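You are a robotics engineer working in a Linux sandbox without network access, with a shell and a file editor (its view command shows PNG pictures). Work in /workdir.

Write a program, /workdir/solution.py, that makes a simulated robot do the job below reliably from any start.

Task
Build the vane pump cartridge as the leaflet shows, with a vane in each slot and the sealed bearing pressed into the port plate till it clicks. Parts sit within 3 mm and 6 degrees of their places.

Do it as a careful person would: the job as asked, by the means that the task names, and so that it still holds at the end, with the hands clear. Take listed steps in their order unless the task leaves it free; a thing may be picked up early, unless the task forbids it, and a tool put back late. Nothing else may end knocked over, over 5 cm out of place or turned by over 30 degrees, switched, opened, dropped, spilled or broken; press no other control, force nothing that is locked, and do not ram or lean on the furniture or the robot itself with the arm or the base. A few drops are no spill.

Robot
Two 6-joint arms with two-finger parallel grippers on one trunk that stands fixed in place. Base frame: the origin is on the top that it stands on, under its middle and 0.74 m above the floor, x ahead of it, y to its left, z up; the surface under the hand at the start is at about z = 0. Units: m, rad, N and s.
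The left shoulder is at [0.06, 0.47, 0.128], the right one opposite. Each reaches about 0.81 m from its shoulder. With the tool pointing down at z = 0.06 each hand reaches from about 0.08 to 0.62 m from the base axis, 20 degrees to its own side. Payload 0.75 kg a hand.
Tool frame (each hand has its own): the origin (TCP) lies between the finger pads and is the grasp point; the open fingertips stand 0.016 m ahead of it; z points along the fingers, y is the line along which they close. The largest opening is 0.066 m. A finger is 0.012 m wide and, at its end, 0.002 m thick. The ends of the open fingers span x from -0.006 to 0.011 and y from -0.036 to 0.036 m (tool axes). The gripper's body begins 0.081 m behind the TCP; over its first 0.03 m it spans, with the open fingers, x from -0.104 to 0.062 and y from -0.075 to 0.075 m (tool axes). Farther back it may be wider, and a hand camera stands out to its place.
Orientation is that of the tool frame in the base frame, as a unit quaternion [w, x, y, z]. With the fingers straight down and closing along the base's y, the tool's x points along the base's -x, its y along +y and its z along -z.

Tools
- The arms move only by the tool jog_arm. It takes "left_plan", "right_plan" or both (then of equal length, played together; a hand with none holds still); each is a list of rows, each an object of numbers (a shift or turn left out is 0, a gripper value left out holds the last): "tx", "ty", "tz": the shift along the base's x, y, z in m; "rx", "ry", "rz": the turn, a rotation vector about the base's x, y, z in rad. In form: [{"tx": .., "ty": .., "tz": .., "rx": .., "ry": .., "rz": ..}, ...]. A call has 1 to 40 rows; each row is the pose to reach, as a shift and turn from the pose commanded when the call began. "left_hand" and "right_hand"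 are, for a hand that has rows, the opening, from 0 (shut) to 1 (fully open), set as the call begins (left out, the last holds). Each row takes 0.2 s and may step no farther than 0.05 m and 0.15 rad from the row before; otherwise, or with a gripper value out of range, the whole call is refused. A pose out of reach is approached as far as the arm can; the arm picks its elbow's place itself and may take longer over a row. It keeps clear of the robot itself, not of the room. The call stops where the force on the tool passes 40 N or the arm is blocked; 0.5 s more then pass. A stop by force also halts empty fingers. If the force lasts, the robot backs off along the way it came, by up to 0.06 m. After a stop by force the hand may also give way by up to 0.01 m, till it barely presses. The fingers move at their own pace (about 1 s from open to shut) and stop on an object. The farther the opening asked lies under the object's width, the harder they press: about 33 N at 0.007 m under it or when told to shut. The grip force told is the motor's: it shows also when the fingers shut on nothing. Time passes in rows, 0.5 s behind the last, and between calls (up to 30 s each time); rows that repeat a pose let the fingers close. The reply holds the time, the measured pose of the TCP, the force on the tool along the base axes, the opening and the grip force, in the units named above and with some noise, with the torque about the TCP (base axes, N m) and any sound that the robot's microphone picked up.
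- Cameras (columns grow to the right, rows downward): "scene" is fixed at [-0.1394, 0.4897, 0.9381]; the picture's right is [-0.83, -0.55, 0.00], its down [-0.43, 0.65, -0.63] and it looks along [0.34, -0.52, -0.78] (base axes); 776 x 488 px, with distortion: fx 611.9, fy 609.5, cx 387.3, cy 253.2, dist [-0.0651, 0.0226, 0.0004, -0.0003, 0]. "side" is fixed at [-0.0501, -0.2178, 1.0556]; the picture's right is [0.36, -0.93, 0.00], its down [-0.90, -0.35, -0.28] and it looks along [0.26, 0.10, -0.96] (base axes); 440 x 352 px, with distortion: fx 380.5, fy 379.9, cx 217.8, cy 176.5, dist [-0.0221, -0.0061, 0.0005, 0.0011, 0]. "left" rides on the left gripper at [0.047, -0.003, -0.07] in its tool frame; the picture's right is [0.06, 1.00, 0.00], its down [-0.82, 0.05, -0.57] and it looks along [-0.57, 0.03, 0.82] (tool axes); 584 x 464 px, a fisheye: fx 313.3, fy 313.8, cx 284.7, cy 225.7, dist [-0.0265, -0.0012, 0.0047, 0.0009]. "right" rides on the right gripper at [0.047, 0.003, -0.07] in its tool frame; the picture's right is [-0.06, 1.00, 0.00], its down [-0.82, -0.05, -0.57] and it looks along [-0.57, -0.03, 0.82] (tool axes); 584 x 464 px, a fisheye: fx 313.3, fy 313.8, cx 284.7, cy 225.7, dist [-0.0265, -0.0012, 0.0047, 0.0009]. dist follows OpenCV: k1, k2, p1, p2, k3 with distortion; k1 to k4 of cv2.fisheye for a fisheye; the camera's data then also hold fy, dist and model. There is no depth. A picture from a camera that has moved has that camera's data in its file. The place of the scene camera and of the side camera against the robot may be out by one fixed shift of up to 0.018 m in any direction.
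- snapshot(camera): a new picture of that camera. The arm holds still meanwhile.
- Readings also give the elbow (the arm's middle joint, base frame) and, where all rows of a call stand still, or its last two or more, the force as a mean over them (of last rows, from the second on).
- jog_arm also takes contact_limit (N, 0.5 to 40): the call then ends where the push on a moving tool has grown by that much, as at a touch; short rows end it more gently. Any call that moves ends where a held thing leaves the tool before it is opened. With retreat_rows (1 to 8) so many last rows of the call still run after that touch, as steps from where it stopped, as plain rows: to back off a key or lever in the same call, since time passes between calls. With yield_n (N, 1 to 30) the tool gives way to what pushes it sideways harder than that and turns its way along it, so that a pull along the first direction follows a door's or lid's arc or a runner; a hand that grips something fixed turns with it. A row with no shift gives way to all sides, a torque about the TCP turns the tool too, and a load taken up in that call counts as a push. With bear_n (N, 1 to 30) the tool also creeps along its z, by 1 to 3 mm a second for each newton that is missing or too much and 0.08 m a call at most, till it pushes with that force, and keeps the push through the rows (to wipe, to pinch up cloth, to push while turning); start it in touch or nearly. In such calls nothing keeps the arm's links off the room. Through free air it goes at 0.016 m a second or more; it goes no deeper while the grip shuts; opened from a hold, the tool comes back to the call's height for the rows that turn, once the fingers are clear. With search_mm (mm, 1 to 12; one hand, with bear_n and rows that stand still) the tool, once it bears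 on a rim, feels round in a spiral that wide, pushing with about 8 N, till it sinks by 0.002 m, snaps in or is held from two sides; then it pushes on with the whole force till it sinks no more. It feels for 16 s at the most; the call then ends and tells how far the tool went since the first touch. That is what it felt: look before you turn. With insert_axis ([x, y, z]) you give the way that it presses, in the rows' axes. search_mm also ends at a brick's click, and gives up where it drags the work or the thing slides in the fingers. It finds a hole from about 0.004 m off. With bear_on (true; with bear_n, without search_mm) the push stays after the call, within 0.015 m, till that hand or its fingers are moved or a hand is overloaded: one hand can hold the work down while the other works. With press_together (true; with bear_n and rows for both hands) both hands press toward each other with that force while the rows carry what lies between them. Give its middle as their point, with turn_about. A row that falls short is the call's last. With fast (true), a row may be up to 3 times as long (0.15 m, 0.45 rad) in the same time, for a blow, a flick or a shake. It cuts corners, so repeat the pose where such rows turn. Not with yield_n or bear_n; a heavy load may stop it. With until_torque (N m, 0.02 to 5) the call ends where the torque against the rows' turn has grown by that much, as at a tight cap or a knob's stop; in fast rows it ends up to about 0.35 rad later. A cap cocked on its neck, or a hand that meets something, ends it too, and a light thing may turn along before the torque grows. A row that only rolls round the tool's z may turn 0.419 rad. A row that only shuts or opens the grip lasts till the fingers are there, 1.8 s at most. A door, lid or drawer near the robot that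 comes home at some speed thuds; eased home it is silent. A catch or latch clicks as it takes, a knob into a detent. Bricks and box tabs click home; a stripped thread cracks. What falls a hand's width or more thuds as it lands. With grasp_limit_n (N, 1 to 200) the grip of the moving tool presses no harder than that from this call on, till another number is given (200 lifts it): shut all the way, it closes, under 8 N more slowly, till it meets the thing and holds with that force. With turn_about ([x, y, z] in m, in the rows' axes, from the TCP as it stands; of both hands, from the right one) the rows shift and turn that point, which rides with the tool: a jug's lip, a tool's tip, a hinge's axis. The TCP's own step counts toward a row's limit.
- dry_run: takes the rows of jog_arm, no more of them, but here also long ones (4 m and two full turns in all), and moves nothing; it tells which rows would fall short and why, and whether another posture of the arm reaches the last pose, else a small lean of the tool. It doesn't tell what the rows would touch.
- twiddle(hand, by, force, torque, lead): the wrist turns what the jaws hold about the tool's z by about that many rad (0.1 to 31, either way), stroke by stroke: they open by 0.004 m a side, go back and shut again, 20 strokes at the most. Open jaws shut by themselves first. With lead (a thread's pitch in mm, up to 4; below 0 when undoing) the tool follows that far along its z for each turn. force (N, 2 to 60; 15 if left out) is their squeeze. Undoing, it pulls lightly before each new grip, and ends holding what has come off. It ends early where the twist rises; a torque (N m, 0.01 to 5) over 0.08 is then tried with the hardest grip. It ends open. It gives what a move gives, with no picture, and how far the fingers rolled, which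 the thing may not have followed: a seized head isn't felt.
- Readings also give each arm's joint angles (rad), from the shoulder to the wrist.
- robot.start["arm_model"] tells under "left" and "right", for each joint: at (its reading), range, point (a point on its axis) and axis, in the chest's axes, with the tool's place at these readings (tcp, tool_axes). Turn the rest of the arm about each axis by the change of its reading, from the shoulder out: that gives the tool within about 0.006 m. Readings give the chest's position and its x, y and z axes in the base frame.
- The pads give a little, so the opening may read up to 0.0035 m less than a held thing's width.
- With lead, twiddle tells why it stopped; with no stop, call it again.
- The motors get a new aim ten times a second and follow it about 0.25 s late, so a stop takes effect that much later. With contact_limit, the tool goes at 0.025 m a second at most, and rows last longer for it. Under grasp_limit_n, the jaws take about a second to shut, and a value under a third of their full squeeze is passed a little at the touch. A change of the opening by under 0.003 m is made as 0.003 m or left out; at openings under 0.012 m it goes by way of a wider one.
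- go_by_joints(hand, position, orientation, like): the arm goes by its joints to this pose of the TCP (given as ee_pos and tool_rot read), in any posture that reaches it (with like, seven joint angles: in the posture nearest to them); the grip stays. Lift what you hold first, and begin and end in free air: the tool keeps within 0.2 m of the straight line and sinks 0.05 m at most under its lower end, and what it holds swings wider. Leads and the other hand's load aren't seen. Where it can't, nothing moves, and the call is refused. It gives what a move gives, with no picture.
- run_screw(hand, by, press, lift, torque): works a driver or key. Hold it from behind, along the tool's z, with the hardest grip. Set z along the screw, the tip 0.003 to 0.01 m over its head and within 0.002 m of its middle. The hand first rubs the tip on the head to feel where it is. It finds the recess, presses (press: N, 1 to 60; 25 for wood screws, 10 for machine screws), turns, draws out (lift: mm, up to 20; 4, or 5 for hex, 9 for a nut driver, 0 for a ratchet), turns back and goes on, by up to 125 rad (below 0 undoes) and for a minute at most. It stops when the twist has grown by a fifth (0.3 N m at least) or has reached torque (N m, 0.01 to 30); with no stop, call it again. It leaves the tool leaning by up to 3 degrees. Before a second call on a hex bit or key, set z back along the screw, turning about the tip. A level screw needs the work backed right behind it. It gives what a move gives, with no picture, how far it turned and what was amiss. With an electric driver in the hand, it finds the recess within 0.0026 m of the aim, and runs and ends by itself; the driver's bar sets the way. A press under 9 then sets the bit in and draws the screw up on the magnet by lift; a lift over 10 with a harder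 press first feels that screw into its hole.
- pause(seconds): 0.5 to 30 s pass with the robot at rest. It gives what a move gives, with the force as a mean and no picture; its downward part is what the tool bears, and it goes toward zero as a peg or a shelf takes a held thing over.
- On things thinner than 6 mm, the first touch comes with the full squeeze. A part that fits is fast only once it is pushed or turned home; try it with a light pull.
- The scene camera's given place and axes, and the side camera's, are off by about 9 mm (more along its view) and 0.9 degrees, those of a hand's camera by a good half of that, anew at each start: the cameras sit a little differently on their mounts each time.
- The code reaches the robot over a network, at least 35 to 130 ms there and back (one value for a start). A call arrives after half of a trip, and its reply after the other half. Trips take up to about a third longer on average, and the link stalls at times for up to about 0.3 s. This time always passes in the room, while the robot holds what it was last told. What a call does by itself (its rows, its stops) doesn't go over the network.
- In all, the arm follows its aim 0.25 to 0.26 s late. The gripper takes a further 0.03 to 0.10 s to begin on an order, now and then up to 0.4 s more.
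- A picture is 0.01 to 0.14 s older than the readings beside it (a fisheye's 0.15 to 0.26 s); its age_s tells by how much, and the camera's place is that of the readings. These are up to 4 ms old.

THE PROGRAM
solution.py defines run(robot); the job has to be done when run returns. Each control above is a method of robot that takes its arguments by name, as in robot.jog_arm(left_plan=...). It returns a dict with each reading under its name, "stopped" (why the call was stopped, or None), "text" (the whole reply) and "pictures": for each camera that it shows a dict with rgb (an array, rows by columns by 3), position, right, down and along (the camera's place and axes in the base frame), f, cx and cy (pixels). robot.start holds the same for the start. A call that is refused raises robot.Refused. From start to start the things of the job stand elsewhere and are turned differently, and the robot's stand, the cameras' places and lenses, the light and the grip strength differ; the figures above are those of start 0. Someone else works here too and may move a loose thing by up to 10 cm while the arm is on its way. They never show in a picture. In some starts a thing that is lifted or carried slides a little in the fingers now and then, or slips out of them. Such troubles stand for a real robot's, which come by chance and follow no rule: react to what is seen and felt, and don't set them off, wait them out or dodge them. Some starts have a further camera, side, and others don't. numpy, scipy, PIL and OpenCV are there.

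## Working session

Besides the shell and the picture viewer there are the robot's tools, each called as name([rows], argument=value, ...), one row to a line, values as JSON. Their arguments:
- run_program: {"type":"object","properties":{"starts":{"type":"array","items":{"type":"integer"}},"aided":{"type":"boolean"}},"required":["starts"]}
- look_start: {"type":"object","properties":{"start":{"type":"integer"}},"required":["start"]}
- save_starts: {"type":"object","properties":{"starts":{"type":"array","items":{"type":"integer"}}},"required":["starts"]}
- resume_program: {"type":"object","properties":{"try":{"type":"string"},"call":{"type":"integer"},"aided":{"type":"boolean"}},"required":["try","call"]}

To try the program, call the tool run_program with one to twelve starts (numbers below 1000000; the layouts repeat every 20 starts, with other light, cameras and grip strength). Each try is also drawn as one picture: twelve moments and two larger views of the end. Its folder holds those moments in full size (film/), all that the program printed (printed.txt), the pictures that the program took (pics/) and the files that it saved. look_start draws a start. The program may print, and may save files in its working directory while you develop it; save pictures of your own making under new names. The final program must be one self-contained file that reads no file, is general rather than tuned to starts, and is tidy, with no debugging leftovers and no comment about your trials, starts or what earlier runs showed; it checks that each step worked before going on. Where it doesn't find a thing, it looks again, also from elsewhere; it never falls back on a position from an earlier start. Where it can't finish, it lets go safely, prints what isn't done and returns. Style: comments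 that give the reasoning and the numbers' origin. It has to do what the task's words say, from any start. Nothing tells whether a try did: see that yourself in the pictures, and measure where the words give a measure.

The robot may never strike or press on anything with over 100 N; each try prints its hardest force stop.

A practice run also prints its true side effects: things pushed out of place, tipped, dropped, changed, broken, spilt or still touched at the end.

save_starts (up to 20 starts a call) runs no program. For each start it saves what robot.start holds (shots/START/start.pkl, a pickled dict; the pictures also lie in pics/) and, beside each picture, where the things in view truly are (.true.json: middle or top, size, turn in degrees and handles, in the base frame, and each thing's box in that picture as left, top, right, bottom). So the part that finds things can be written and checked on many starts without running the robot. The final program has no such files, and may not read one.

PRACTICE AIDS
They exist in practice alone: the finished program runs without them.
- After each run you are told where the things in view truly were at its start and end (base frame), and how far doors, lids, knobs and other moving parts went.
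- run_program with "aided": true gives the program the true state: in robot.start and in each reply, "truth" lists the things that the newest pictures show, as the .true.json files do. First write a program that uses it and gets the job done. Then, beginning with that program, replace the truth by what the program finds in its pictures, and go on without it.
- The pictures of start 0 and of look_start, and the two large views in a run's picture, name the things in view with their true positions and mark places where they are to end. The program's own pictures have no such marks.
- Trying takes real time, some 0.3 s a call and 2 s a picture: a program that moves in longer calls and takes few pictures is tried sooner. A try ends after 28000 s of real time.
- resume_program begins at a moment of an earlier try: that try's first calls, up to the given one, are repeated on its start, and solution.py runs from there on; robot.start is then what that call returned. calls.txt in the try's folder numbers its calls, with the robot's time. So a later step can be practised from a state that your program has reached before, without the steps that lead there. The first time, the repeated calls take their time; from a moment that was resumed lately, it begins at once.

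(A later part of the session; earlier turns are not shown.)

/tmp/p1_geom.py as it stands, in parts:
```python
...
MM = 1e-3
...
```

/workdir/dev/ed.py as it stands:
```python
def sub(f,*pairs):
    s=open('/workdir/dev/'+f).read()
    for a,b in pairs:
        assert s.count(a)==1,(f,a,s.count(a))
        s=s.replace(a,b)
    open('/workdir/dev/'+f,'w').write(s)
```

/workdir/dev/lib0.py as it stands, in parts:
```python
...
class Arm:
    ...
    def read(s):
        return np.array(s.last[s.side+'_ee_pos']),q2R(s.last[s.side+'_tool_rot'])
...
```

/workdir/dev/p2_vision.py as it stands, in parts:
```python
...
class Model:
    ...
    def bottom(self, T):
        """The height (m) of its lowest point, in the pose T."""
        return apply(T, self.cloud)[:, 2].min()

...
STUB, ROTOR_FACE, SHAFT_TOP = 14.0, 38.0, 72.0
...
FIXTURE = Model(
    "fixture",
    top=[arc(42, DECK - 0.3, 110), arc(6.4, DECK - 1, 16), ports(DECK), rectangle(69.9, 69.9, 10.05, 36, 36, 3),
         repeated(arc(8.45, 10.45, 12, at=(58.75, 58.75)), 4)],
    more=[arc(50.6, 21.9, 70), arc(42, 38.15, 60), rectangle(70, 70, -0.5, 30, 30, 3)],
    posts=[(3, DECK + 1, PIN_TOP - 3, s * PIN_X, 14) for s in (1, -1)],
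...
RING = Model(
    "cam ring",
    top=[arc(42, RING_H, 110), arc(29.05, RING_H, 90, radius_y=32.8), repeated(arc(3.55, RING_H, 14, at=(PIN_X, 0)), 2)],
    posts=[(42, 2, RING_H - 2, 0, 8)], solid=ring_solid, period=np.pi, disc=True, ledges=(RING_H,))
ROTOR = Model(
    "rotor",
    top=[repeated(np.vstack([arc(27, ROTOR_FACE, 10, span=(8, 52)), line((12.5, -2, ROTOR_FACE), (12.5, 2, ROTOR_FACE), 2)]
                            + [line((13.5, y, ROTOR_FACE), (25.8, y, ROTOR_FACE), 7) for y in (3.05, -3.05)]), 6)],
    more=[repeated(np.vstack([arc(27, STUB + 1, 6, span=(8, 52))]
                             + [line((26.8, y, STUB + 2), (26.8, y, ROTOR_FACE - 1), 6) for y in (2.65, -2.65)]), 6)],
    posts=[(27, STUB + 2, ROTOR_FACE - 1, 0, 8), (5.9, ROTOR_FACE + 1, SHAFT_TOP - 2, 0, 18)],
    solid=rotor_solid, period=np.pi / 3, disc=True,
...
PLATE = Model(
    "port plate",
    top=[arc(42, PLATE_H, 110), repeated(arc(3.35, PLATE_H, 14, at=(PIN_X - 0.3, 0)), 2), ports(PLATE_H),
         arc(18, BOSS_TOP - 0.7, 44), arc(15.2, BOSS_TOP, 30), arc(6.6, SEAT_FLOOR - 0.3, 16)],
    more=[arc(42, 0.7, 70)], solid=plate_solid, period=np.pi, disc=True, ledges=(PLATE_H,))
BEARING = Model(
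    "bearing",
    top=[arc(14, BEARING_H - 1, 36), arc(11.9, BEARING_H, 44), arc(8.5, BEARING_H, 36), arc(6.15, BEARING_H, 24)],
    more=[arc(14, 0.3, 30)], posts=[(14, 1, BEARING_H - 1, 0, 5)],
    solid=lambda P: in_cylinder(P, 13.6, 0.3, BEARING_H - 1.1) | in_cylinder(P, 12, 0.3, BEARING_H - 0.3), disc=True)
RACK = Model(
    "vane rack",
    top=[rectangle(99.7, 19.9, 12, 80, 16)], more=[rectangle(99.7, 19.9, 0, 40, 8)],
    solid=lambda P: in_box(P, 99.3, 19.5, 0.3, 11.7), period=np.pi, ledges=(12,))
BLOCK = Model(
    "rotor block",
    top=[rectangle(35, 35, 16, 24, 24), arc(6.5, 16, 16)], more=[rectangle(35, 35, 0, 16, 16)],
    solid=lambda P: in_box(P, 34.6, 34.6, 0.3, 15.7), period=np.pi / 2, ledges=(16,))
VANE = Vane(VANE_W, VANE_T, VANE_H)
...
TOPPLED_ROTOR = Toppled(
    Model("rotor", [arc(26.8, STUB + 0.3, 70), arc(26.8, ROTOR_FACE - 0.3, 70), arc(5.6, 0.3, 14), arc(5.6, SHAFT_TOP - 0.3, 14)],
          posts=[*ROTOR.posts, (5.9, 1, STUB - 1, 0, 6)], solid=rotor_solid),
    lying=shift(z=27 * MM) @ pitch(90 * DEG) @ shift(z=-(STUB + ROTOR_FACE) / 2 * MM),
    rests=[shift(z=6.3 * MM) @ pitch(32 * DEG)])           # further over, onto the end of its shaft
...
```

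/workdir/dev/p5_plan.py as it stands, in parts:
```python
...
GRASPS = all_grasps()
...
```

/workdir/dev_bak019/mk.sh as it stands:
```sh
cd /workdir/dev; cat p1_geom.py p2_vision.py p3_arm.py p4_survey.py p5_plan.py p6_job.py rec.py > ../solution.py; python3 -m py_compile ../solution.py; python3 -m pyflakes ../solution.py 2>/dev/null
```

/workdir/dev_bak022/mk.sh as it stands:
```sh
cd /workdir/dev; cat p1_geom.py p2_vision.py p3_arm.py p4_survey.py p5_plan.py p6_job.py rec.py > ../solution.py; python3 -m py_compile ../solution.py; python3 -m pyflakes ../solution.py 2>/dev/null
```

```bash
cd /workdir/dev; sed -n 361,700p p6_job.py; cat final.sh mk.sh sum.sh t66.py sab.py
```

```text
        self.use(arm)
        thing.T, arm.intent = way.start, way.start @ grasp.tool
        group = self.racked if thing in self.racked else [thing]

        def sight(spread, reach):
            if not self.sight(arm.look(), group, spread, reach):
                self.lose(group)
                raise Setback(f"the {group[0].model.name} is not where it was")

        arm.grip(grasp.opening)
        tool = thing.T @ grasp.tool
        back = max(CARRY + 0.01 - apply(tool, TIP)[2], 0.05) / tool[2, 2]
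        arm.travel(arm.pulled_in(tool @ shift(z=back)), CARRY)
        sight((6, 6, 4, 1, 1, 3), 25)
        # A fallen vane is too small to tell its height by, so the fingertips feel for the bench.
        short = 4 if thing.model is FLAT_VANE else 0
        for k in range(7):
            above = short if k else 22
            arm.land(shift(z=above * MM) @ levelled(thing.T) @ grasp.tool, PICK_RISE - above if k < 2 else 30)
            sight((2, 2, 2, 1, 1, 2), 10)
            off = untwist(inverse(shift(z=above * MM) @ levelled(thing.T) @ grasp.tool) @ arm.tool) / UNITS
            log(' pick off', off)
            if k and np.all(abs(off) < (1 + 0.1 * k) * np.array([1.2, 0.8, 1.6, 2, 2, 2])):
                break
        if short:
            arm.sink(3 * short, give=2)
            thing.T = shift(z=(arm.tool[2, 3] - (thing.T @ grasp.tool)[2, 3])) @ thing.T
        arm.grip(0, rows=7)
        thing.handled = True
        log(' closed', arm.opening, arm.reply[arm.side + '_grip_force'], arm.reply[arm.side + '_force'])
        if thing in self.racked:
            self.racked.remove(thing)
        if abs(arm.opening - grasp.width) > 3.5:
            arm.grip(grasp.opening)
            self.lose([thing])
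            raise Setback(f"the fingers have missed the {thing.model.name}")
        self.things.remove(thing)
        self.hold = Hold(arm, grasp, thing)
        arm.glide(24, hold=0)
        arm.move(arm.raised(arm.target, 0.03), step=0.015)
        log(' lifted', arm.opening, arm.reply[arm.side + '_force'])
        self.hold.measure(arm.look())

    def let_go(self):
        hold, thing = self.hold, self.hold.thing
        thing.T = hold.place
        if thing.model in FALLEN and tilt_of(thing.T) > 60 * DEG:
            thing.model, upright = FALLEN[thing.model]
            thing.T = thing.T @ inverse(upright)
        hold.arm.grip(hold.grasp.opening)
        self.hold = None
        self.things.append(thing)

    def set_down(self, place, measure=True):
        hold, arm = self.hold, self.hold.arm
        arm.travel(hold.tool_for(shift(z=PICK_RISE * MM) @ place), CARRY + 0.02)
        if measure:
            hold.measure(arm.look())
        arm.land(hold.tool_for(shift(z=12 * MM) @ place), 30)
        arm.sink(24, give=3)
        hold.check()
        self.let_go()
        arm.glide(32, hold=0)

    def put_aside(self):
        """After a setback: stands the part that was in the fingers on the bench, to be taken afresh."""
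        hold, thing = self.hold, self.hold.thing
        try:
            hold.check()
            cloud = self.cloud()
            place = next((T for _, spot in self.spots(thing) for T in turned(spot @ spin(yaw_of(hold.place)), 2 * np.pi, 30)
                          if strain(hold.arm, hold.tool_for(T), hold.grasp, PICK_RISE, cloud) < 6), None)
            if place is None:
                raise Unfinished(f"there is no room for the {thing.model.name}")
            self.set_down(place, measure=False)
        except Setback:
            if hold.arm.opening > 1.5:
                raise
            self.let_go()
        self.lose([thing])

    # ---- fitting

    def insert(self, end):
        """Brings the held part into its seat, steering by one picture of both, and lets go."""
        hold, arm, model = self.hold, self.hold.arm, self.hold.thing.model
        seat = SEATS[model]
        base = self.thing(ROTOR) if model is VANE else self.stack[0]
        home = inverse(base.T) @ shift(z=-seat.release * MM) @ end

        def over(height):
            return hold.tool_for(base.T @ shift(z=height * MM) @ home)

        def offset(height=0):
            return untwist(inverse(base.T @ shift(z=height * MM) @ home) @ hold.place) / UNITS

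        def measure(close):
            view = arm.look()
            # Close over its slot a vane is black on black.
            if close and model is VANE:
                hold.check()
            else:
                hold.measure(view)
            cover = [(model, hold.place)]
            self.sight(view, self.stack, (1, 1, 1, 0.3, 0.3, 0.4) if close else (3, 3, 3, 0.7, 0.7, 1.5), 6 if close else 14, cover, least=0.4)
            if model is VANE:
                self.sight_rotor(view, cover)

        for attempt in range(4):
            first = over(max(seat.clear, CARRY / MM - seat.height))
            if model in (RING, PLATE):
                # These hide much of the fixture, so the first look is from 70 mm aside.
                side = first[:3, 1] * np.sign(first[:3, 1] @ (arm.shoulder - first[:3, 3]))
                first = shift(*0.07 * side) @ first
            arm.travel(first, CARRY + apply(arm.tool, TIP)[2] - hold.place[2, 3])
            measure(close=False)
            for k in range(7):
                height = seat.entry + (4 if k else 13)
                arm.land(over(height), seat.clear - height)
                measure(close=True)
                off = offset(height)
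                log(' seat off', off)
                if k and np.all(abs(off) < (1 + 0.08 * k) * seat.slack):
                    break
            if np.any(abs(off) > 3 * seat.slack):
                raise Setback(f"the {model.name} can't be lined up with its seat")
            arm.sink(offset()[2] - seat.release + seat.push)
            log(' at', offset())
            for _ in range(2):
                if offset()[2] > seat.release + 5:
                    arm.feel()
                    log(' felt', offset())
            hold.check()
            if offset()[2] < seat.caught:
                if model is VANE:
                    self.tuck_in()
                self.let_go()
                self.lose([hold.thing])
                return arm.glide(32, hold=0)
            arm.rise(seat.entry + 8 - offset()[2])
        raise Setback(f"the {model.name} does not go in")

    def tuck_in(self):
        """Slides the held vane in against the end of its slot, where the leaflet shows it."""
        arm = self.hold.arm
        out = (self.hold.place - self.thing(ROTOR).T)[:2, 3]
        inwards = shift(*out * ((VANE_R - 2) * MM / norm(out) - 1))         # the last 2 mm are the push
        arm.follow(arm.straight(arm.target, inwards @ arm.target))

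    def releases(self, model):
        """The poses to which a part of that kind is brought down, one for each empty seat."""
        poses = [shift(z=SEATS[model].release * MM) @ T for T in self.homes(model)]
        if model is not VANE:
            return poses
        # A vane goes in further out, clear of the slot's end and of the ring's wall 30 to 33 mm
        # out.  It leans outwards: falling on its outer corner, it is thrown inwards, not outwards.
        rooms = [bore(yaw_of(inverse(self.stack[0].T) @ T)) - 30 for T in poses]
        return [T @ shift((1.7 + 0.3 * room) * MM) @ pitch((2 + room) * DEG) for T, room in zip(poses, rooms)]

    def take_further(self, thing):
        """Takes a part to its seat or, if no one grasp will do, to a better place on the bench.
        Tells whether there was a way."""
        model, cloud = thing.model, self.cloud(thing)
        if model in FALLEN:
            standing = [T @ FALLEN[model][1] for _, spot in self.spots(thing)[:40:4] for T in turned(spot, 2 * np.pi, 30)]
            endings = holds(self.arms, RIGHTING[model], standing, PICK_RISE, cloud)
        else:
            endings = holds(self.arms, GRASPS[model], self.releases(model), SEATS[model].clear - SEATS[model].release, cloud)
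        way = direct = direct_way(model, levelled(thing.T), endings, cloud)
        if not direct or direct.cost > 2 * DETOUR:
            beginnings = holds(self.arms, GRASPS[model], alike(model, levelled(thing.T))[:2], PICK_RISE, cloud)
            relay = way_to_the_bench(model, beginnings, endings, self.spots(thing), cloud)
            log('  costs', direct and direct.cost, relay and relay.cost)
            if relay and (not direct or relay.cost + DETOUR < direct.cost):
                way = relay
        if way:
            log('===', 'direct' if way is direct else 'relay', model.name, model.high, way.arm.side, 'lean %.0f cost %.1f' % (np.arcsin(way.grasp.tool[2, 0]) / DEG, way.cost), way.end[:2, 3])
            self.pick(thing, way)
            way.arm.intent = way.end @ way.grasp.tool
            if way is direct and model in SEATS:
                self.insert(way.end)
            else:
                self.set_down(way.end)
                if thing.model is not model:        # it was stood up, and may not have stayed so
                    self.lose([thing])
        return bool(way)

    def reach_for(self, thing, grasps, above):
        """Brings the open fingers to that height (mm) over a grasp of a seated part."""
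        ways = holds(self.arms, grasps, [thing.T], 35, self.cloud(thing))
        if not ways:
            raise Unfinished(f"no hand reaches the {thing.model.name}")
        _, arm, grasp, _ = ways[0]
        self.use(arm)
        arm.intent = thing.T @ grasp.tool
        arm.grip(grasp.opening)
        arm.travel(shift(z=0.035) @ arm.intent, CARRY)
        for k in range(7):
            self.sight(arm.look(), self.stack, (2, 2, 2, 0.5, 0.5, 1), 10, least=0.4)
            off = untwist(inverse(shift(z=above * MM) @ thing.T @ grasp.tool) @ arm.tool) / UNITS
            log(' reach off', off)
            if k > 1 and np.all(abs(off[:2]) < (1 + 0.1 * k) * np.array([1.0, 0.7])):
                break
            height = above if k else 13
            arm.land(shift(z=height * MM) @ thing.T @ grasp.tool, 35 - height)
        return arm, grasp

    @property
    def rotor_turn(self):
        """How far the rotor has turned from where the leaflet shows it."""
        return wrap(yaw_of(inverse(self.homes(ROTOR)[0]) @ self.thing(ROTOR).T), ROTOR.period)

    def turn_rotor(self, slots=0):
        """Turns the rotor by its shaft: on by that many slots, and to where the leaflet shows it."""
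        log('=== square %.1f' % (self.rotor_turn / DEG), slots)
        rotor = self.thing(ROTOR)
        arm, grasp = self.reach_for(rotor, [g for g in GRASPS[ROTOR] if g.cost == 0], 0)
        arm.grip(0, rows=7)
        if abs(arm.opening - grasp.width) > 3.5:
            arm.grip(grasp.opening)
            raise Setback("the fingers have missed the shaft")
        # On is the way in which the last joint has room.  The rotor trails the hand by 2 degrees.
        angle = slots * ROTOR.period * arm.sense * np.sign(arm.q[5]) - self.rotor_turn
        axis, tool = levelled(rotor.T), arm.target
        path = [axis @ spin(a) @ inverse(axis) @ tool for a in np.linspace(0, angle + np.sign(angle) * 2 * DEG, 3 + 10 * slots)]
        carry_along(self.stack[2:], axis @ spin(angle))
        self.lose([self.stack.pop()])               # so that it is all looked at again
        self.vanes_checked = False
        try:
            arm.follow([arm.joints_for(T) for T in path], hold=2)
            log(' turned', arm.opening, untwist(inverse(arm.target) @ arm.tool) / UNITS, arm.reply[arm.side + '_force'])
        finally:
            arm.grip(grasp.opening)
        arm.glide(32, hold=0)

    def check_vanes(self):
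        """A vane may slip outwards as it drops home, and on the long axis of the bore it has room
        to go over 3 mm.  Turned past the short axis, it is pushed back by the ring's wall."""
        for vane in self.stack[3:]:
            if bore(yaw_of(inverse(self.stack[0].T) @ vane.T)) > 31:
                view = self.look_down(vane.T @ shift(9 * MM))
                self.sight_rotor(view)
                if sticks_out(view, vane.T):
                    return self.turn_rotor(slots=2)
        self.vanes_checked = True

    def press_bearing(self):
        """Pushes the bearing down with the fingertips, harder and harder till it clicks."""
        bearing = self.thing(BEARING)
        arm, grasp = self.reach_for(bearing, PRESSES, 4)
        # Each step adds about 4 N; the robot's own stop at 40 N ends the pressing at the latest.
        for _ in range(14):
            arm.glide(-4)
            log(' press', untwist(inverse(bearing.T @ grasp.tool) @ arm.tool) / UNITS, arm.reply[arm.side + '_force'])
            if self.clicked:
                return arm.rise(35)
        raise Setback("the bearing has not clicked")

    # ---- step by step

    @property
    def due(self):
        """The kind of part that goes on next; None when all are on."""
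        return (ORDER + [None])[len(self.stack) - 1]

    @property
    def clicked(self):
        return self.due is None and any(sound in arm.heard for arm in self.arms for sound in ("snap", "click"))

    def step(self):
        """Does the next thing that the state of the job calls for."""
        if not self.stack:
            self.survey()
        elif self.hold:
            self.put_aside()
        elif self.missing:
            self.find(self.missing[0])
        elif self.due is PLATE and abs(self.rotor_turn) > 2.5 * DEG:
            self.turn_rotor()
        elif self.due is PLATE and not self.vanes_checked:
            self.check_vanes()
        elif self.due:
            for arm in self.arms:
                arm.heard = ""
            loose = [t for t in self.things if t.model.name == self.due.name and t not in self.stack]
            if not any(self.take_further(t) for t in sorted(loose, key=lambda t: t in self.racked)):
                raise Unfinished(f"no hand can bring the {self.due.name} to its seat")
        else:
            self.press_bearing()

    def back_off(self):
        """Takes the hand, and what it holds, straight up from where a step has failed."""
        if self.busy:
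            self.busy.snags.append(self.busy.intent)
            lowest = min(apply(self.busy.tool, TIP)[2], self.hold.place[2, 3] if self.hold else 1)
            self.busy.rise(np.clip((CARRY - lowest) / MM, 8, 60))

    def build(self):
        steps, failed = Counter(), False
        while not (self.stack and self.clicked):
            steps[len(self.stack)] += 1
            if steps[len(self.stack)] > PATIENCE:
                raise Unfinished("too many setbacks")
            try:
                if failed:
                    self.back_off()
                failed = False
                self.step()
            except Setback as setback:
                print("Setback:", setback)
                log('=== SETBACK', setback)
                failed = True

    def stand_clear(self):
        """Stands what is still held on the bench, and parks the arm."""
        for _ in range(3):
            try:
                self.back_off()
                if self.hold:
                    self.put_aside()
                return self.use(None)
            except (Setback, Unfinished) as trouble:
                print("While standing clear:", trouble)


def run(robot):
    job = Job(robot)
    try:
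        job.build()
        print("Done: all parts are seen in their seats, and the bearing has clicked home.")
    except Unfinished as reason:
        unfitted = Counter(model.name for model in ORDER[max(len(job.stack) - 1, 0):])
        print(f"Not done, as {reason}.  Not fitted: {dict(unfitted)}.  The bearing is not pressed home.")
    job.stand_clear()
cd /workdir/dev; cat p1_geom.py p2_vision.py p3_arm.py p4_survey.py p5_plan.py p6_job.py | grep -vE "^\s*(for f in fits: )?(log|show)\(" > ../solution.py; python3 -m py_compile ../solution.py; grep -nE "log\(|show\(" ../solution.py | grep -v np.log; wc ../solution.py
cd /workdir/dev; cat p1_geom.py p2_vision.py p3_arm.py p4_survey.py p5_plan.py p6_job.py rec.py > ../solution.py; [ -f sab.txt ] && cat sab.py >> ../solution.py && echo "WITH DROPS"; [ -f resume.txt ] && echo "RESUMING"; python3 -m py_compile ../solution.py; python3 -m pyflakes ../solution.py 2>/dev/null
for d in ../runs/$1*; do echo "$d relays $(grep -c '=== relay' $d/log.txt) snap $(grep ' press ' $d/log.txt | tail -n 1 | sed 's/.*, //')"; grep -E "felt|sticks|seated False|SETBACK|wide|square|found|  turn" $d/log.txt | cut -c1-110; done
from dv import *
import sys
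name,state,calls=sys.argv[1],sys.argv[2],[int(c) for c in sys.argv[3].split(',')]
R=Run(name); job=job_at(R.d+f'/state_{state}.pkl'); thing=job.missing[0][0]
views=[raw_view(R,job,c) for c in calls]; print('last',thing.T[:3,3]/MM)
for model in [m for m in (*SEATS,*FALLEN) if m.name==thing.model.name]:
    t=time.time(); merit,fits=search(views,model,job.others(),fell=thing.T[:3,3]); print('MERIT',merit,'time',time.time()-t)
    if fits:
        print([ (f.T[:3,3]/MM, round(tilt_of(f.T)/DEG)) for f in fits])
        if model is thing.model or merit>best: best=merit; cv2.imwrite('/tmp/a.png',np.hstack([overlay(f.view,[(model,f.T)],2,90,job.others()) for f in fits]))

# ---- DEV ONLY: deliberate drops, to practise the recoveries
_SAB = eval(open('/workdir/dev/sab.txt').read())      # dict(p={name: chance}, most=n, seed=k)
_RNG = None; _JOB = None; _DROPS = []; _PLAN = {}
_init_job = Job.__init__
def _job_init(self, robot):
    global _JOB, _RNG
    _init_job(self, robot); _JOB = self
    _RNG = np.random.default_rng(_SAB.get('seed', 0) + int(robot.start['pictures']['right']['rgb'].sum()) if 'pictures' in robot.start and 'right' in robot.start['pictures'] else _SAB.get('seed', 0))
Job.__init__ = _job_init
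_call = Arm.call
def _sab_call(self, aims, **options):
    hold = _JOB and _JOB.hold
    if hold and not options and hold.arm is self:
        if id(hold) not in _PLAN:
            _PLAN[id(hold)] = [hold, 0, None]
            if len(_DROPS) < _SAB.get('most', 3) and len(_JOB.stack) not in _DROPS and _RNG.random() < _SAB['p'].get(hold.thing.model.name, 0):
                _PLAN[id(hold)][2] = int(_RNG.integers(*_SAB.get('rows', (8, 28))))
        plan = _PLAN[id(hold)]
        if plan[2] is not None and plan[1] + len(aims) >= plan[2]:
            n = max(plan[2] - plan[1], 1); plan[2] = None
            _call(self, aims[:n]); self.wanted = self.q
            log('=== DROP', hold.thing.model.name, hold.place[:3, 3] / MM)
            _DROPS.append(len(_JOB.stack))
            self.grip(self.opening + 6, rows=3); self.grip(0, rows=6); self.take_command()
            return 'dropped on purpose'
        plan[1] += len(aims)
    return _call(self, aims, **options)
Arm.call = _sab_call
```

```bash
cd /workdir/dev; PYTHONPATH=. python3 - <<'E'
from ed import sub
sub('p2_vision.py' if 'ROTOR = Model' in open('p2_vision.py').read() else 'p1_geom.py',
("posts=[(27, STUB + 2, ROTOR_FACE - 1, 0, 8), (5.9, ROTOR_FACE + 1, SHAFT_TOP - 2, 0, 18)],",
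 "posts=[(5.9, 1, STUB - 1, 0, 6), (27, STUB + 2, ROTOR_FACE - 1, 0, 8), (5.9, ROTOR_FACE + 1, SHAFT_TOP - 2, 0, 18)],"),
("posts=[*ROTOR.posts, (5.9, 1, STUB - 1, 0, 6)], solid=rotor_solid),","posts=ROTOR.posts, solid=rotor_solid),"))
E
python3 - <<'E'
from dv import *
print([round(ROTOR.bottom(T)/MM,1) for T in ROTOR.rests],[round(TOPPLED_ROTOR.bottom(T)/MM,1) for T in TOPPLED_ROTOR.rests], [round(m.bottom(np.eye(4))/MM,1) for m in (RING,PLATE,BEARING,VANE,RACK,BLOCK,FIXTURE)], len(GRASPS[ROTOR]))
E
echo /workdir/runs/052_start256/state_58.pkl > resume.txt; sh mk.sh
```

```text
[np.float64(1.0), np.float64(0.6)] [np.float64(0.2), np.float64(0.3)] [np.float64(2.0), np.float64(0.7), np.float64(0.3), np.float64(0.0), np.float64(0.0), np.float64(0.0), np.float64(-0.5)] 216
RESUMING
```

resume_program(try="052_start256", call=58)

```text
start 256: the program ran to its end; ended at 855 s after 309 calls; force stops 0; side effects: none; picture: runs/053_start256/film.png
truly, at the start (base frame, m): cam ring middle [0.15, 0.052, 0.012], turned -90.0 degrees; slotted rotor middle [0.442, 0.298, 0.036], turned 55.0 degrees; carbon vane middle [0.291, -0.001, 0.016], turned -17.0 degrees; carbon vane middle [0.282, -0.032, 0.016], turned -17.0 degrees; carbon vane middle [0.273, -0.062, 0.016], turned -17.0 degrees; carbon vane middle [0.263, -0.093, 0.016], turned -17.0 degrees; carbon vane middle [0.254, -0.124, 0.016], turned -17.0 degrees; carbon vane middle [0.245, -0.154, 0.016], turned -17.0 degrees; port plate middle [0.41, -0.117, 0.01], turned 8.0 degrees; sealed bearing middle [0.442, 0.015, 0.005], turned -137.0 degrees; vane rack middle [0.268, -0.078, 0.006], turned -107.0 degrees; leaflet middle [0.626, 0.023, 0.133], turned -88.0 degrees; rotor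 block middle [0.32, 0.435, 0.008], turned -90.0 degrees
truly, at the end (base frame, m): cam ring middle [0.285, 0.15, 0.058], turned -90.0 degrees; slotted rotor middle [0.285, 0.15, 0.068], turned 89.0 degrees; port plate middle [0.285, 0.15, 0.08], turned -90.0 degrees; sealed bearing middle [0.285, 0.15, 0.09], turned 72.0 degrees; rotor block middle [0.32, 0.435, 0.008], turned -90.0 degrees
Done: all parts are seen in their seats, and the bearing has clicked home.
```

```bash
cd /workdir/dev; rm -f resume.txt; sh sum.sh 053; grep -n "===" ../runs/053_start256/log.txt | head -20
```

```text
../runs/053_start256 relays 0 snap 20.4]
[3]  seated False [0. 0. 0. 0. 0. 0.]
[17] === found cam ring [41.98 42.   24.  ] merit 1.15 [ 244.45  152.53   35.33   37.49  -23.95 -118.52]
[30]   turn 7
[238]    sticks r 20.2
[241]    sticks r 19.7
38:[17] === found cam ring [41.98 42.   24.  ] merit 1.15 [ 244.45  152.53   35.33   37.49  -23.95 -118.52]
39:[17] === direct cam ring [41.98 42.   24.  ] left lean 0 cost 2.7 [0.29 0.15]
78:[49] === direct rotor [26.8  26.98 38.  ] left lean 0 cost 0.0 [0.29 0.15]
111:[77] === direct vane [ 7.   2.4 24. ] right lean -30 cost 3.5 [0.29 0.12]
142:[103] === direct vane [ 7.   2.4 24. ] left lean -35 cost 6.1 [0.29 0.17]
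172:[130] === direct vane [ 7.   2.4 24. ] left lean -25 cost 3.9 [0.31 0.16]
202:[155] === direct vane [ 7.   2.4 24. ] left lean -15 cost 2.6 [0.27 0.14]
235:[182] === direct vane [ 7.   2.4 24. ] left lean -15 cost 2.1 [0.27 0.16]
269:[209] === direct vane [ 7.   2.4 24. ] left lean -15 cost 2.1 [0.3  0.14]
305:[241] === direct port plate [41.98 42.   19.  ] left lean -35 cost 5.4 [0.29 0.15]
339:[270] === direct bearing [13.95 14.   10.  ] left lean -20 cost 2.9 [0.29 0.15]
```

View /workdir/runs/053_start256/film.png

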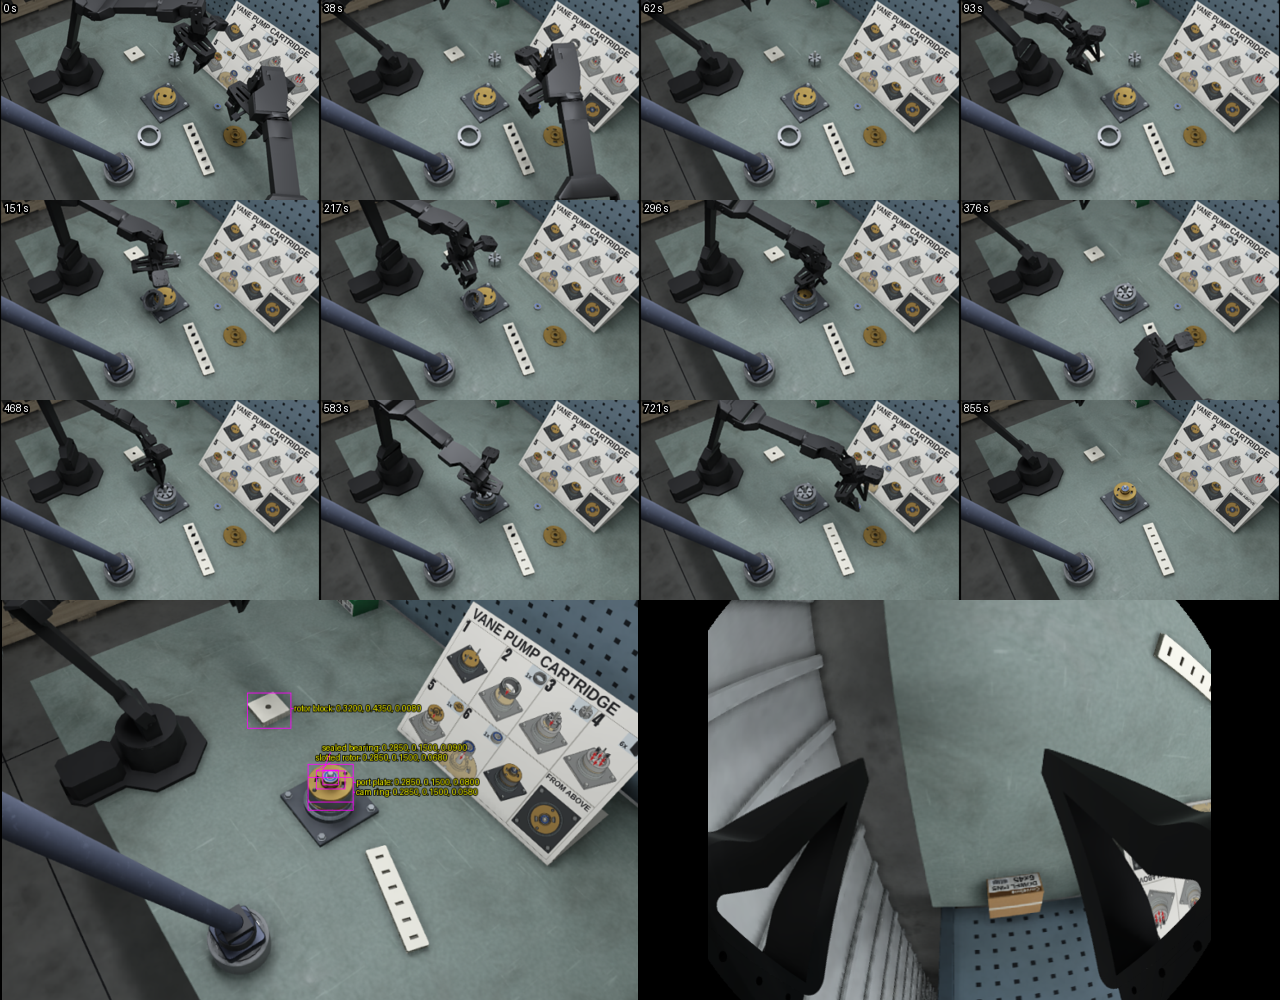

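```bash
cd /workdir/dev; echo "dict(p={'cam ring':.5,'rotor':.5,'port plate':.6,'bearing':.6},most=3,seed=5,rows=(25,50))" > sab.txt; sh mk.sh
```

```text
WITH DROPS
```

run_program(starts=[201,202,203,204,206])

```text
start 201: the program ran to its end; ended at 1984 s after 584 calls; force stops 0; side effects: none; picture: runs/054_start201/film.png
truly, at the start (base frame, m): cam ring middle [0.343, 0.204, 0.012], turned -156.0 degrees; slotted rotor middle [0.184, 0.051, 0.036], turned -18.0 degrees; carbon vane middle [0.271, -0.125, 0.016], turned -11.0 degrees; carbon vane middle [0.265, -0.156, 0.016], turned -11.0 degrees; carbon vane middle [0.259, -0.188, 0.016], turned -11.0 degrees; carbon vane middle [0.252, -0.219, 0.016], turned -11.0 degrees; carbon vane middle [0.246, -0.25, 0.016], turned -11.0 degrees; carbon vane middle [0.239, -0.282, 0.016], turned -11.0 degrees; port plate middle [0.376, -0.09, 0.01], turned 80.0 degrees; sealed bearing middle [0.424, -0.331, 0.005], turned 16.0 degrees; vane rack middle [0.255, -0.203, 0.006], turned -101.0 degrees; leaflet middle [0.627, 0.144, 0.133], turned -88.0 degrees; rotor block middle [0.32, 0.335, 0.008], turned -90.0 degrees
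truly, at the end (base frame, m): cam ring middle [0.285, 0.05, 0.058], turned -90.0 degrees; slotted rotor middle [0.285, 0.05, 0.068], turned 159.0 degrees; carbon vane middle [0.288, 0.03, 0.058], turned 99.0 degrees; port plate middle [0.285, 0.049, 0.093], turned 103.0 degrees; sealed bearing middle [0.424, -0.331, 0.005], turned 16.0 degrees; rotor block middle [0.32, 0.335, 0.008], turned -90.0 degrees; vane rack middle [0.253, -0.211, 0.006], turned -102.0 degrees
Setback: the cam ring is not where it was
Setback: dropped on purpose
Setback: the port plate is not where it was
Not done, as the port plate is nowhere to be seen.  Not fitted: {'port plate': 1, 'bearing': 1}.  The bearing is not pressed home.

start 202: the program ran to its end; ended at 1593 s after 629 calls; force stops 0; side effects: none; picture: runs/054_start202/film.png
truly, at the start (base frame, m): cam ring middle [0.446, 0.18, 0.012], turned 104.0 degrees; slotted rotor middle [0.348, 0.325, 0.033], turned 54.0 degrees; carbon vane middle [0.242, -0.094, 0.016], turned 8.0 degrees; carbon vane middle [0.246, -0.126, 0.016], turned 8.0 degrees; carbon vane middle [0.25, -0.158, 0.016], turned 8.0 degrees; carbon vane middle [0.255, -0.189, 0.016], turned 8.0 degrees; carbon vane middle [0.259, -0.221, 0.016], turned 8.0 degrees; carbon vane middle [0.263, -0.253, 0.016], turned 8.0 degrees; port plate middle [0.262, 0.212, 0.01], turned 97.0 degrees; sealed bearing middle [0.141, 0.066, 0.005], turned -15.0 degrees; vane rack middle [0.253, -0.173, 0.006], turned -82.0 degrees; leaflet middle [0.627, 0.139, 0.133], turned -92.0 degrees; rotor block middle [0.271, 0.324, 0.008], turned -93.0 degrees
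truly, at the end (base frame, m): cam ring middle [0.285, 0.05, 0.058], turned 90.0 degrees; slotted rotor middle [0.285, 0.05, 0.068], turned -32.0 degrees; port plate middle [0.285, 0.05, 0.08], turned -90.0 degrees; sealed bearing middle [0.285, 0.05, 0.09], turned -117.0 degrees; rotor block middle [0.271, 0.324, 0.008], turned -93.0 degrees; vane rack middle [0.252, -0.178, 0.006], turned -83.0 degrees
Setback: dropped on purpose
Setback: dropped on purpose
Setback: stopped in row 5 (left hand): the held thing left the tool; the commanded pose is now the measured one
Setback: stopped in row 5 (left hand): the held thing left the tool; the commanded pose is now the measured one
Setback: dropped on purpose
Done: all parts are seen in their seats, and the bearing has clicked home.

start 203: the program ran to its end; ended at 1415 s after 496 calls; force stops 0; side effects: none; picture: runs/054_start203/film.png
truly, at the start (base frame, m): cam ring middle [0.381, 0.166, 0.012], turned 141.0 degrees; slotted rotor middle [0.091, 0.033, 0.036], turned -7.0 degrees; carbon vane middle [0.195, -0.137, 0.016], turned 24.0 degrees; carbon vane middle [0.208, -0.167, 0.016], turned 24.0 degrees; carbon vane middle [0.221, -0.196, 0.016], turned 24.0 degrees; carbon vane middle [0.234, -0.225, 0.016], turned 24.0 degrees; carbon vane middle [0.247, -0.254, 0.016], turned 24.0 degrees; carbon vane middle [0.26, -0.284, 0.016], turned 24.0 degrees; port plate middle [0.399, -0.033, 0.01], turned -155.0 degrees; sealed bearing middle [0.107, -0.203, 0.005], turned 42.0 degrees; vane rack middle [0.227, -0.211, 0.006], turned -66.0 degrees; leaflet middle [0.587, 0.106, 0.133], turned -92.0 degrees; rotor block middle [0.27, 0.285, 0.008], turned -90.0 degrees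; dowel pins carton middle [0.68, -0.52, 0.025], turned -85.0 degrees
truly, at the end (base frame, m): cam ring middle [0.235, 0.0, 0.058], turned 90.0 degrees; slotted rotor middle [0.235, 0.0, 0.068], turned 151.0 degrees; carbon vane middle [0.234, 0.02, 0.058], turned -88.0 degrees; carbon vane middle [0.252, 0.01, 0.058], turned -149.0 degrees; carbon vane middle [0.217, 0.009, 0.058], turned -28.0 degrees; carbon vane middle [0.217, -0.011, 0.058], turned 31.0 degrees; port plate middle [0.241, -0.101, 0.015], turned 90.0 degrees; sealed bearing middle [0.234, -0.001, 0.075], turned 28.0 degrees; rotor block middle [0.27, 0.285, 0.008], turned -90.0 degrees; vane rack middle [0.224, -0.214, 0.006], turned -66.0 degrees
Setback: dropped on purpose
Setback: dropped on purpose
Setback: dropped on purpose
Not done, as the bearing is nowhere to be seen.  Not fitted: {'bearing': 1}.  The bearing is not pressed home.

start 204: the program ran to its end; ended at 1006 s after 444 calls; force stops 0; side effects: none; picture: runs/054_start204/film.png
truly, at the start (base frame, m): cam ring middle [0.4, 0.196, 0.012], turned -69.0 degrees; slotted rotor middle [0.176, 0.246, 0.036], turned 110.0 degrees; carbon vane middle [0.297, -0.124, 0.016], turned -12.0 degrees; carbon vane middle [0.29, -0.155, 0.016], turned -12.0 degrees; carbon vane middle [0.283, -0.187, 0.016], turned -12.0 degrees; carbon vane middle [0.276, -0.218, 0.016], turned -12.0 degrees; carbon vane middle [0.27, -0.249, 0.016], turned -12.0 degrees; carbon vane middle [0.263, -0.281, 0.016], turned -12.0 degrees; port plate middle [0.396, -0.104, 0.01], turned 53.0 degrees; sealed bearing middle [0.398, 0.054, 0.005], turned 66.0 degrees; vane rack middle [0.28, -0.202, 0.006], turned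 -102.0 degrees; leaflet middle [0.589, -0.055, 0.133], turned -89.0 degrees; rotor block middle [0.32, 0.335, 0.008], turned -90.0 degrees
truly, at the end (base frame, m): cam ring middle [0.285, 0.05, 0.058], turned -90.0 degrees; slotted rotor middle [0.285, 0.05, 0.068], turned 90.0 degrees; carbon vane middle [0.302, 0.04, 0.058], turned 150.0 degrees; carbon vane middle [0.268, 0.06, 0.058], turned -30.0 degrees; carbon vane middle [0.285, 0.07, 0.058], turned -91.0 degrees; carbon vane middle [0.302, 0.06, 0.058], turned -150.0 degrees; carbon vane middle [0.268, 0.04, 0.058], turned 29.0 degrees; carbon vane middle [0.285, 0.03, 0.058], turned 90.0 degrees; port plate middle [0.285, 0.05, 0.08], turned 90.0 degrees; sealed bearing middle [0.285, 0.05, 0.09], turned 141.0 degrees; rotor block middle [0.32, 0.335, 0.008], turned -90.0 degrees; vane rack middle [0.275, -0.204, 0.006], turned -103.0 degrees
Setback: dropped on purpose
Done: all parts are seen in their seats, and the bearing has clicked home.

start 206: the program ran to its end; ended at 1398 s after 456 calls; force stops 0; side effects: vc plate is still touched; picture: runs/054_start206/film.png
truly, at the start (base frame, m): cam ring middle [0.158, 0.119, 0.012], turned -27.0 degrees; slotted rotor middle [0.397, 0.204, 0.036], turned 27.0 degrees; carbon vane middle [0.167, -0.051, 0.016], turned -13.0 degrees; carbon vane middle [0.16, -0.082, 0.016], turned -13.0 degrees; carbon vane middle [0.153, -0.113, 0.016], turned -13.0 degrees; carbon vane middle [0.145, -0.144, 0.016], turned -13.0 degrees; carbon vane middle [0.138, -0.176, 0.016], turned -13.0 degrees; carbon vane middle [0.13, -0.207, 0.016], turned -13.0 degrees; port plate middle [0.376, -0.136, 0.01], turned -17.0 degrees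; sealed bearing middle [0.416, 0.06, 0.005], turned -137.0 degrees; vane rack middle [0.149, -0.129, 0.006], turned -103.0 degrees; leaflet middle [0.605, 0.182, 0.133], turned -75.0 degrees; rotor block middle [0.32, 0.335, 0.008], turned -90.0 degrees
truly, at the end (base frame, m): cam ring middle [0.285, 0.05, 0.058], turned -90.0 degrees; slotted rotor middle [0.285, 0.05, 0.068], turned 32.0 degrees; carbon vane middle [0.301, 0.06, 0.058], turned -148.0 degrees; carbon vane middle [0.267, 0.06, 0.058], turned -29.0 degrees; carbon vane middle [0.284, 0.07, 0.058], turned -88.0 degrees; carbon vane middle [0.268, 0.04, 0.058], turned 32.0 degrees; carbon vane middle [0.285, 0.029, 0.058], turned 92.0 degrees; port plate middle [0.073, 0.029, 0.022], turned -71.0 degrees; sealed bearing middle [0.416, 0.06, 0.005], turned -137.0 degrees; rotor block middle [0.32, 0.335, 0.008], turned -90.0 degrees
Setback: the port plate is not where it was
Setback: dropped on purpose
Not done, as the port plate is nowhere to be seen.  Not fitted: {'port plate': 1, 'bearing': 1}.  The bearing is not pressed home.
```

```bash
cd /workdir/dev; for s in 201 203 206; do echo "== $s"; grep -nE "DROP|seated|found|SETBACK|=== (direct|relay) (port|bear)" ../runs/054_start$s/log.txt | tail -n 12 | cut -c1-170; done; cat see.py; cat rec.py
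```

```text
== 201
252:[228]  seated True [0. 0. 0. 0. 0. 0.]
303:[279]  seated True [0. 0. 0. 0. 0. 0.]
350:[328]  seated True [0. 0. 0. 0. 0. 0.]
407:[383]  seated True [0. 0. 0. 0. 0. 0.]
414:[389] === direct port plate [41.98 42.   19.  ] right lean 20 cost 1.6 [0.29 0.05]
427:[406] === DROP port plate [282.9   46.69 112.58]
429:[410] === SETBACK dropped on purpose
432:[415]  seated False [0. 0. 0. 0. 0. 0.]
467:[431] === found port plate [41.98 42.   19.  ] merit 1.65 [285.88  48.96  99.03  22.39  -9.92  11.41]
468:[431] === direct port plate [41.98 42.   19.  ] left lean 10 cost 2.5 [0.29 0.05]
478:[440] === SETBACK the port plate is not where it was
481:[444]  seated False [0. 0. 0. 0. 0. 0.]
== 203
216:[176]  seated True [0. 0. 0. 0. 0. 0.]
250:[203]  seated True [0. 0. 0. 0. 0. 0.]
280:[228]  seated True [0. 0. 0. 0. 0. 0.]
310:[254]  seated True [0. 0. 0. 0. 0. 0.]
340:[280]  seated True [0. 0. 0. 0. 0. 0.]
368:[305]  seated True [0. 0. 0. 0. 0. 0.]
375:[311] === direct port plate [41.98 42.   19.  ] right lean -10 cost 0.4 [ 0.24 -0.  ]
388:[326] === DROP port plate [240.5   -5.42 132.73]
389:[329] === SETBACK dropped on purpose
392:[334]  seated True [ 0.31 -0.68 -5.62 -0.12 -1.36 -1.38]
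393:[334] === direct bearing [13.95 14.   10.  ] right lean 0 cost 2.0 [0.24 0.  ]
421:[360]  seated False [ -0.12  -1.3  -11.     0.42  -0.02  -0.04]
== 206
164:[140]  seated True [0. 0. 0. 0. 0. 0.]
197:[168]  seated True [0. 0. 0. 0. 0. 0.]
250:[217]  seated True [0. 0. 0. 0. 0. 0.]
280:[242]  seated True [0. 0. 0. 0. 0. 0.]
328:[277]  seated True [0. 0. 0. 0. 0. 0.]
376:[313]  seated True [0. 0. 0. 0. 0. 0.]
383:[319] === direct port plate [41.98 42.   19.  ] right lean 20 cost 2.1 [0.28 0.05]
387:[326] === SETBACK the port plate is not where it was
393:[334] === found port plate [41.98 42.   19.  ] merit 1.58 [ 308.68 -185.03   -0.37   -0.92    0.48   74.5 ]
394:[334] === direct port plate [41.98 42.   19.  ] right lean 20 cost 2.1 [0.28 0.05]
412:[350] === DROP port plate [229.69  48.85 132.95]
413:[353] === SETBACK dropped on purpose
# usage: see.py run call[,call..] [scale] [half] [cols] [raw]
import sys,pickle,glob,cv2,numpy as np
from mont import mont
d=glob.glob(f'/workdir/runs/{sys.argv[1]}*')[0]; calls=[int(c) for c in sys.argv[2].split(',')]
sc=float(sys.argv[3]) if len(sys.argv)>3 else 1; half=int(sys.argv[4]) if len(sys.argv)>4 else 0; cols=int(sys.argv[5]) if len(sys.argv)>5 else min(3,len(calls))
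S=pickle.load(open(d+'/shown.pkl','rb')); ims=[]
from replay import picfiles
PF=picfiles(d)
for c in calls:
    f=PF[c]
    im=cv2.imread(f); im=(255*(im/255.)**.75).astype(np.uint8); im=cv2.resize(im,None,fx=sc,fy=sc,interpolation=cv2.INTER_CUBIC); U=[u for n,s,u in S if n==c and len(u)]
    if len(sys.argv)<=6:
        for k,u in enumerate(U):
            for p in u: cv2.circle(im,tuple(np.round((p+.5)*sc-.5).astype(int)),1 if sc>2 else 0,[(0,0,255),(255,0,255),(0,255,255),(255,255,0)][k%4],-1)
    if half:
        u=min(U,key=lambda u:np.ptp(u,axis=0).max()) if U else np.array([[292,232]]); m=np.round((u.min(0)+u.max(0))/2*sc).astype(int); H=int(half*sc)
        im=cv2.copyMakeBorder(im,H,H,H,H,cv2.BORDER_CONSTANT)[m[1]:m[1]+2*H,m[0]:m[0]+2*H]
    im=cv2.rotate(im,cv2.ROTATE_180); cv2.putText(im,str(c),(4,16),0,.55,(0,255,255),1); ims.append(im)
mont(ims,cols=cols,rot=False)
im=cv2.imread('/tmp/a.png')
if im.shape[1]>1400: k=1400/im.shape[1]; cv2.imwrite('/tmp/a.png',cv2.resize(im,None,fx=k,fy=k,interpolation=cv2.INTER_AREA))


# ---- DEV ONLY: recorder
import pickle as _pickle, time as _time, builtins as _b
np.set_printoptions(suppress=True, precision=2, linewidth=170)
_LOG = open('log.txt', 'w')
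def log(*a):
    _b.print('[%d]' % len(_REC.calls), *a, file=_LOG, flush=True)
_SHOWN = []; _POSES = []
def _name(m):
    if isinstance(m, Group): return [(_name(k), T) for k, T in m.members]
    return next((k for k, v in _MODELS.items() if v is m), '?')
def show(view, model, T, others=()):
    n = getattr(view, 'call', len(_REC.calls))
    _SHOWN.append((n, view.arm.side, visible_edges(view, model, T, others)[1].astype(np.float32)))
    _POSES.append(dict(call=n, side=view.arm.side, cam=view.T, mount=view.arm.mount, errors=view.arm.errors, q=view.q, opening=view.opening,
                       model=_name(model), T=T, others=[(_name(m), W) for m, W in others]))
def _strip(r):
    r = dict(r)
    if 'pictures' in r:
        r['pictures'] = {c: {k: v for k, v in p.items() if k != 'rgb'} for c, p in r['pictures'].items()}
    return r
class _Recorder:
    def __init__(self, robot):
        self._r = robot; self.start = robot.start; self.Refused = robot.Refused; self.calls = []
    def __getattr__(self, name):
        def call(**kw):
            try:
                r = getattr(self._r, name)(**kw)
            except self.Refused as e:
                self.calls.append((name, kw, str(e))); log('REFUSED', name, e); raise
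            self.calls.append((name, kw, _strip(r)))
            odd = [k for k in r if not k.startswith(('left_', 'right_', 'chest')) and 'joints allow' not in k and k not in ('clock', 'stopped', 'text', 'pictures', 'truth', 'stops so far')]
            if name != 'snapshot' and (r.get('stopped') or odd): log('NOTE', name, r.get('stopped'), [(k, r[k]) for k in odd])
            return r
        return call
_look = Arm.look
def _looked(self):
    v = _look(self); v.call = len(_REC.calls); return v
Arm.look = _looked
_run = run
def run(robot):
    global _REC
    _REC = _Recorder(robot)
    t = _time.process_time()
    try:
        _run(_REC)
    finally:
        log('cpu', _time.process_time() - t)
        _pickle.dump((_strip(robot.start), _REC.calls), open('rec.pkl', 'wb')); _pickle.dump(_SHOWN, open('shown.pkl', 'wb')); _pickle.dump(_POSES, open('poses.pkl', 'wb'))

# ---- DEV ONLY: states for resume_program
import os as _os
_MODELS = {k: v for k, v in globals().items() if isinstance(v, Model)}
def _save(job):
    if job.hold or not job.stack: return
    names = {id(v): k for k, v in _MODELS.items()}
    pack = lambda o: (('thing', id(o)) if isinstance(o, Thing) else ('arm', o.side) if isinstance(o, Arm) else [pack(x) for x in o] if isinstance(o, list) else o)
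    things = {id(t): {**vars(t), 'model': names[id(t.model)]} for t in job.things + sum(job.missing, [])}
    _pickle.dump(dict(things=things, job={k: pack(v) for k, v in vars(job).items() if k not in ('robot', 'arms')},
                      arms={a.side: {k: v for k, v in vars(a).items() if k not in ('robot', 'reply')} for a in job.arms},
                      replies={a.side: _strip(a.reply) for a in job.arms}), open('state_%d.pkl' % (len(_REC.calls) + _BASE), 'wb'))
def _load(job, f):
    d = _pickle.load(open(f, 'rb')); things = {}
    for k, v in d['things'].items():
        things[k] = Thing(_MODELS[v['model']], v['T']); things[k].handled = v.get('handled', False)
    arms = {a.side: a for a in job.arms}
    unpack = lambda o: ([unpack(x) for x in o] if isinstance(o, list) else things[o[1]] if isinstance(o, tuple) and o[0] == 'thing' else arms[o[1]] if isinstance(o, tuple) and o[0] == 'arm' else o)
    vars(job).update({k: unpack(v) for k, v in d['job'].items()})
    for s, a in arms.items(): vars(a).update(d['arms'][s]); a.reply = d['replies'][s]
_BASE = 0
_step = Job.step
def _saved_step(self):
    _save(self); return _step(self)
Job.step = _saved_step
if _os.path.exists('/workdir/dev/resume.txt'):
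    _f = open('/workdir/dev/resume.txt').read().strip(); _BASE = int(_f.split('_')[-1][:-4])
    Job.survey = lambda self: _load(self, _f)
    _init = Arm.__init__
    def _arm_init(self, robot, side):
        real = robot.start; robot.start = _pickle.load(open('/workdir/shots/0/start.pkl', 'rb')); _init(self, robot, side); robot.start = real
    Arm.__init__ = _arm_init
```

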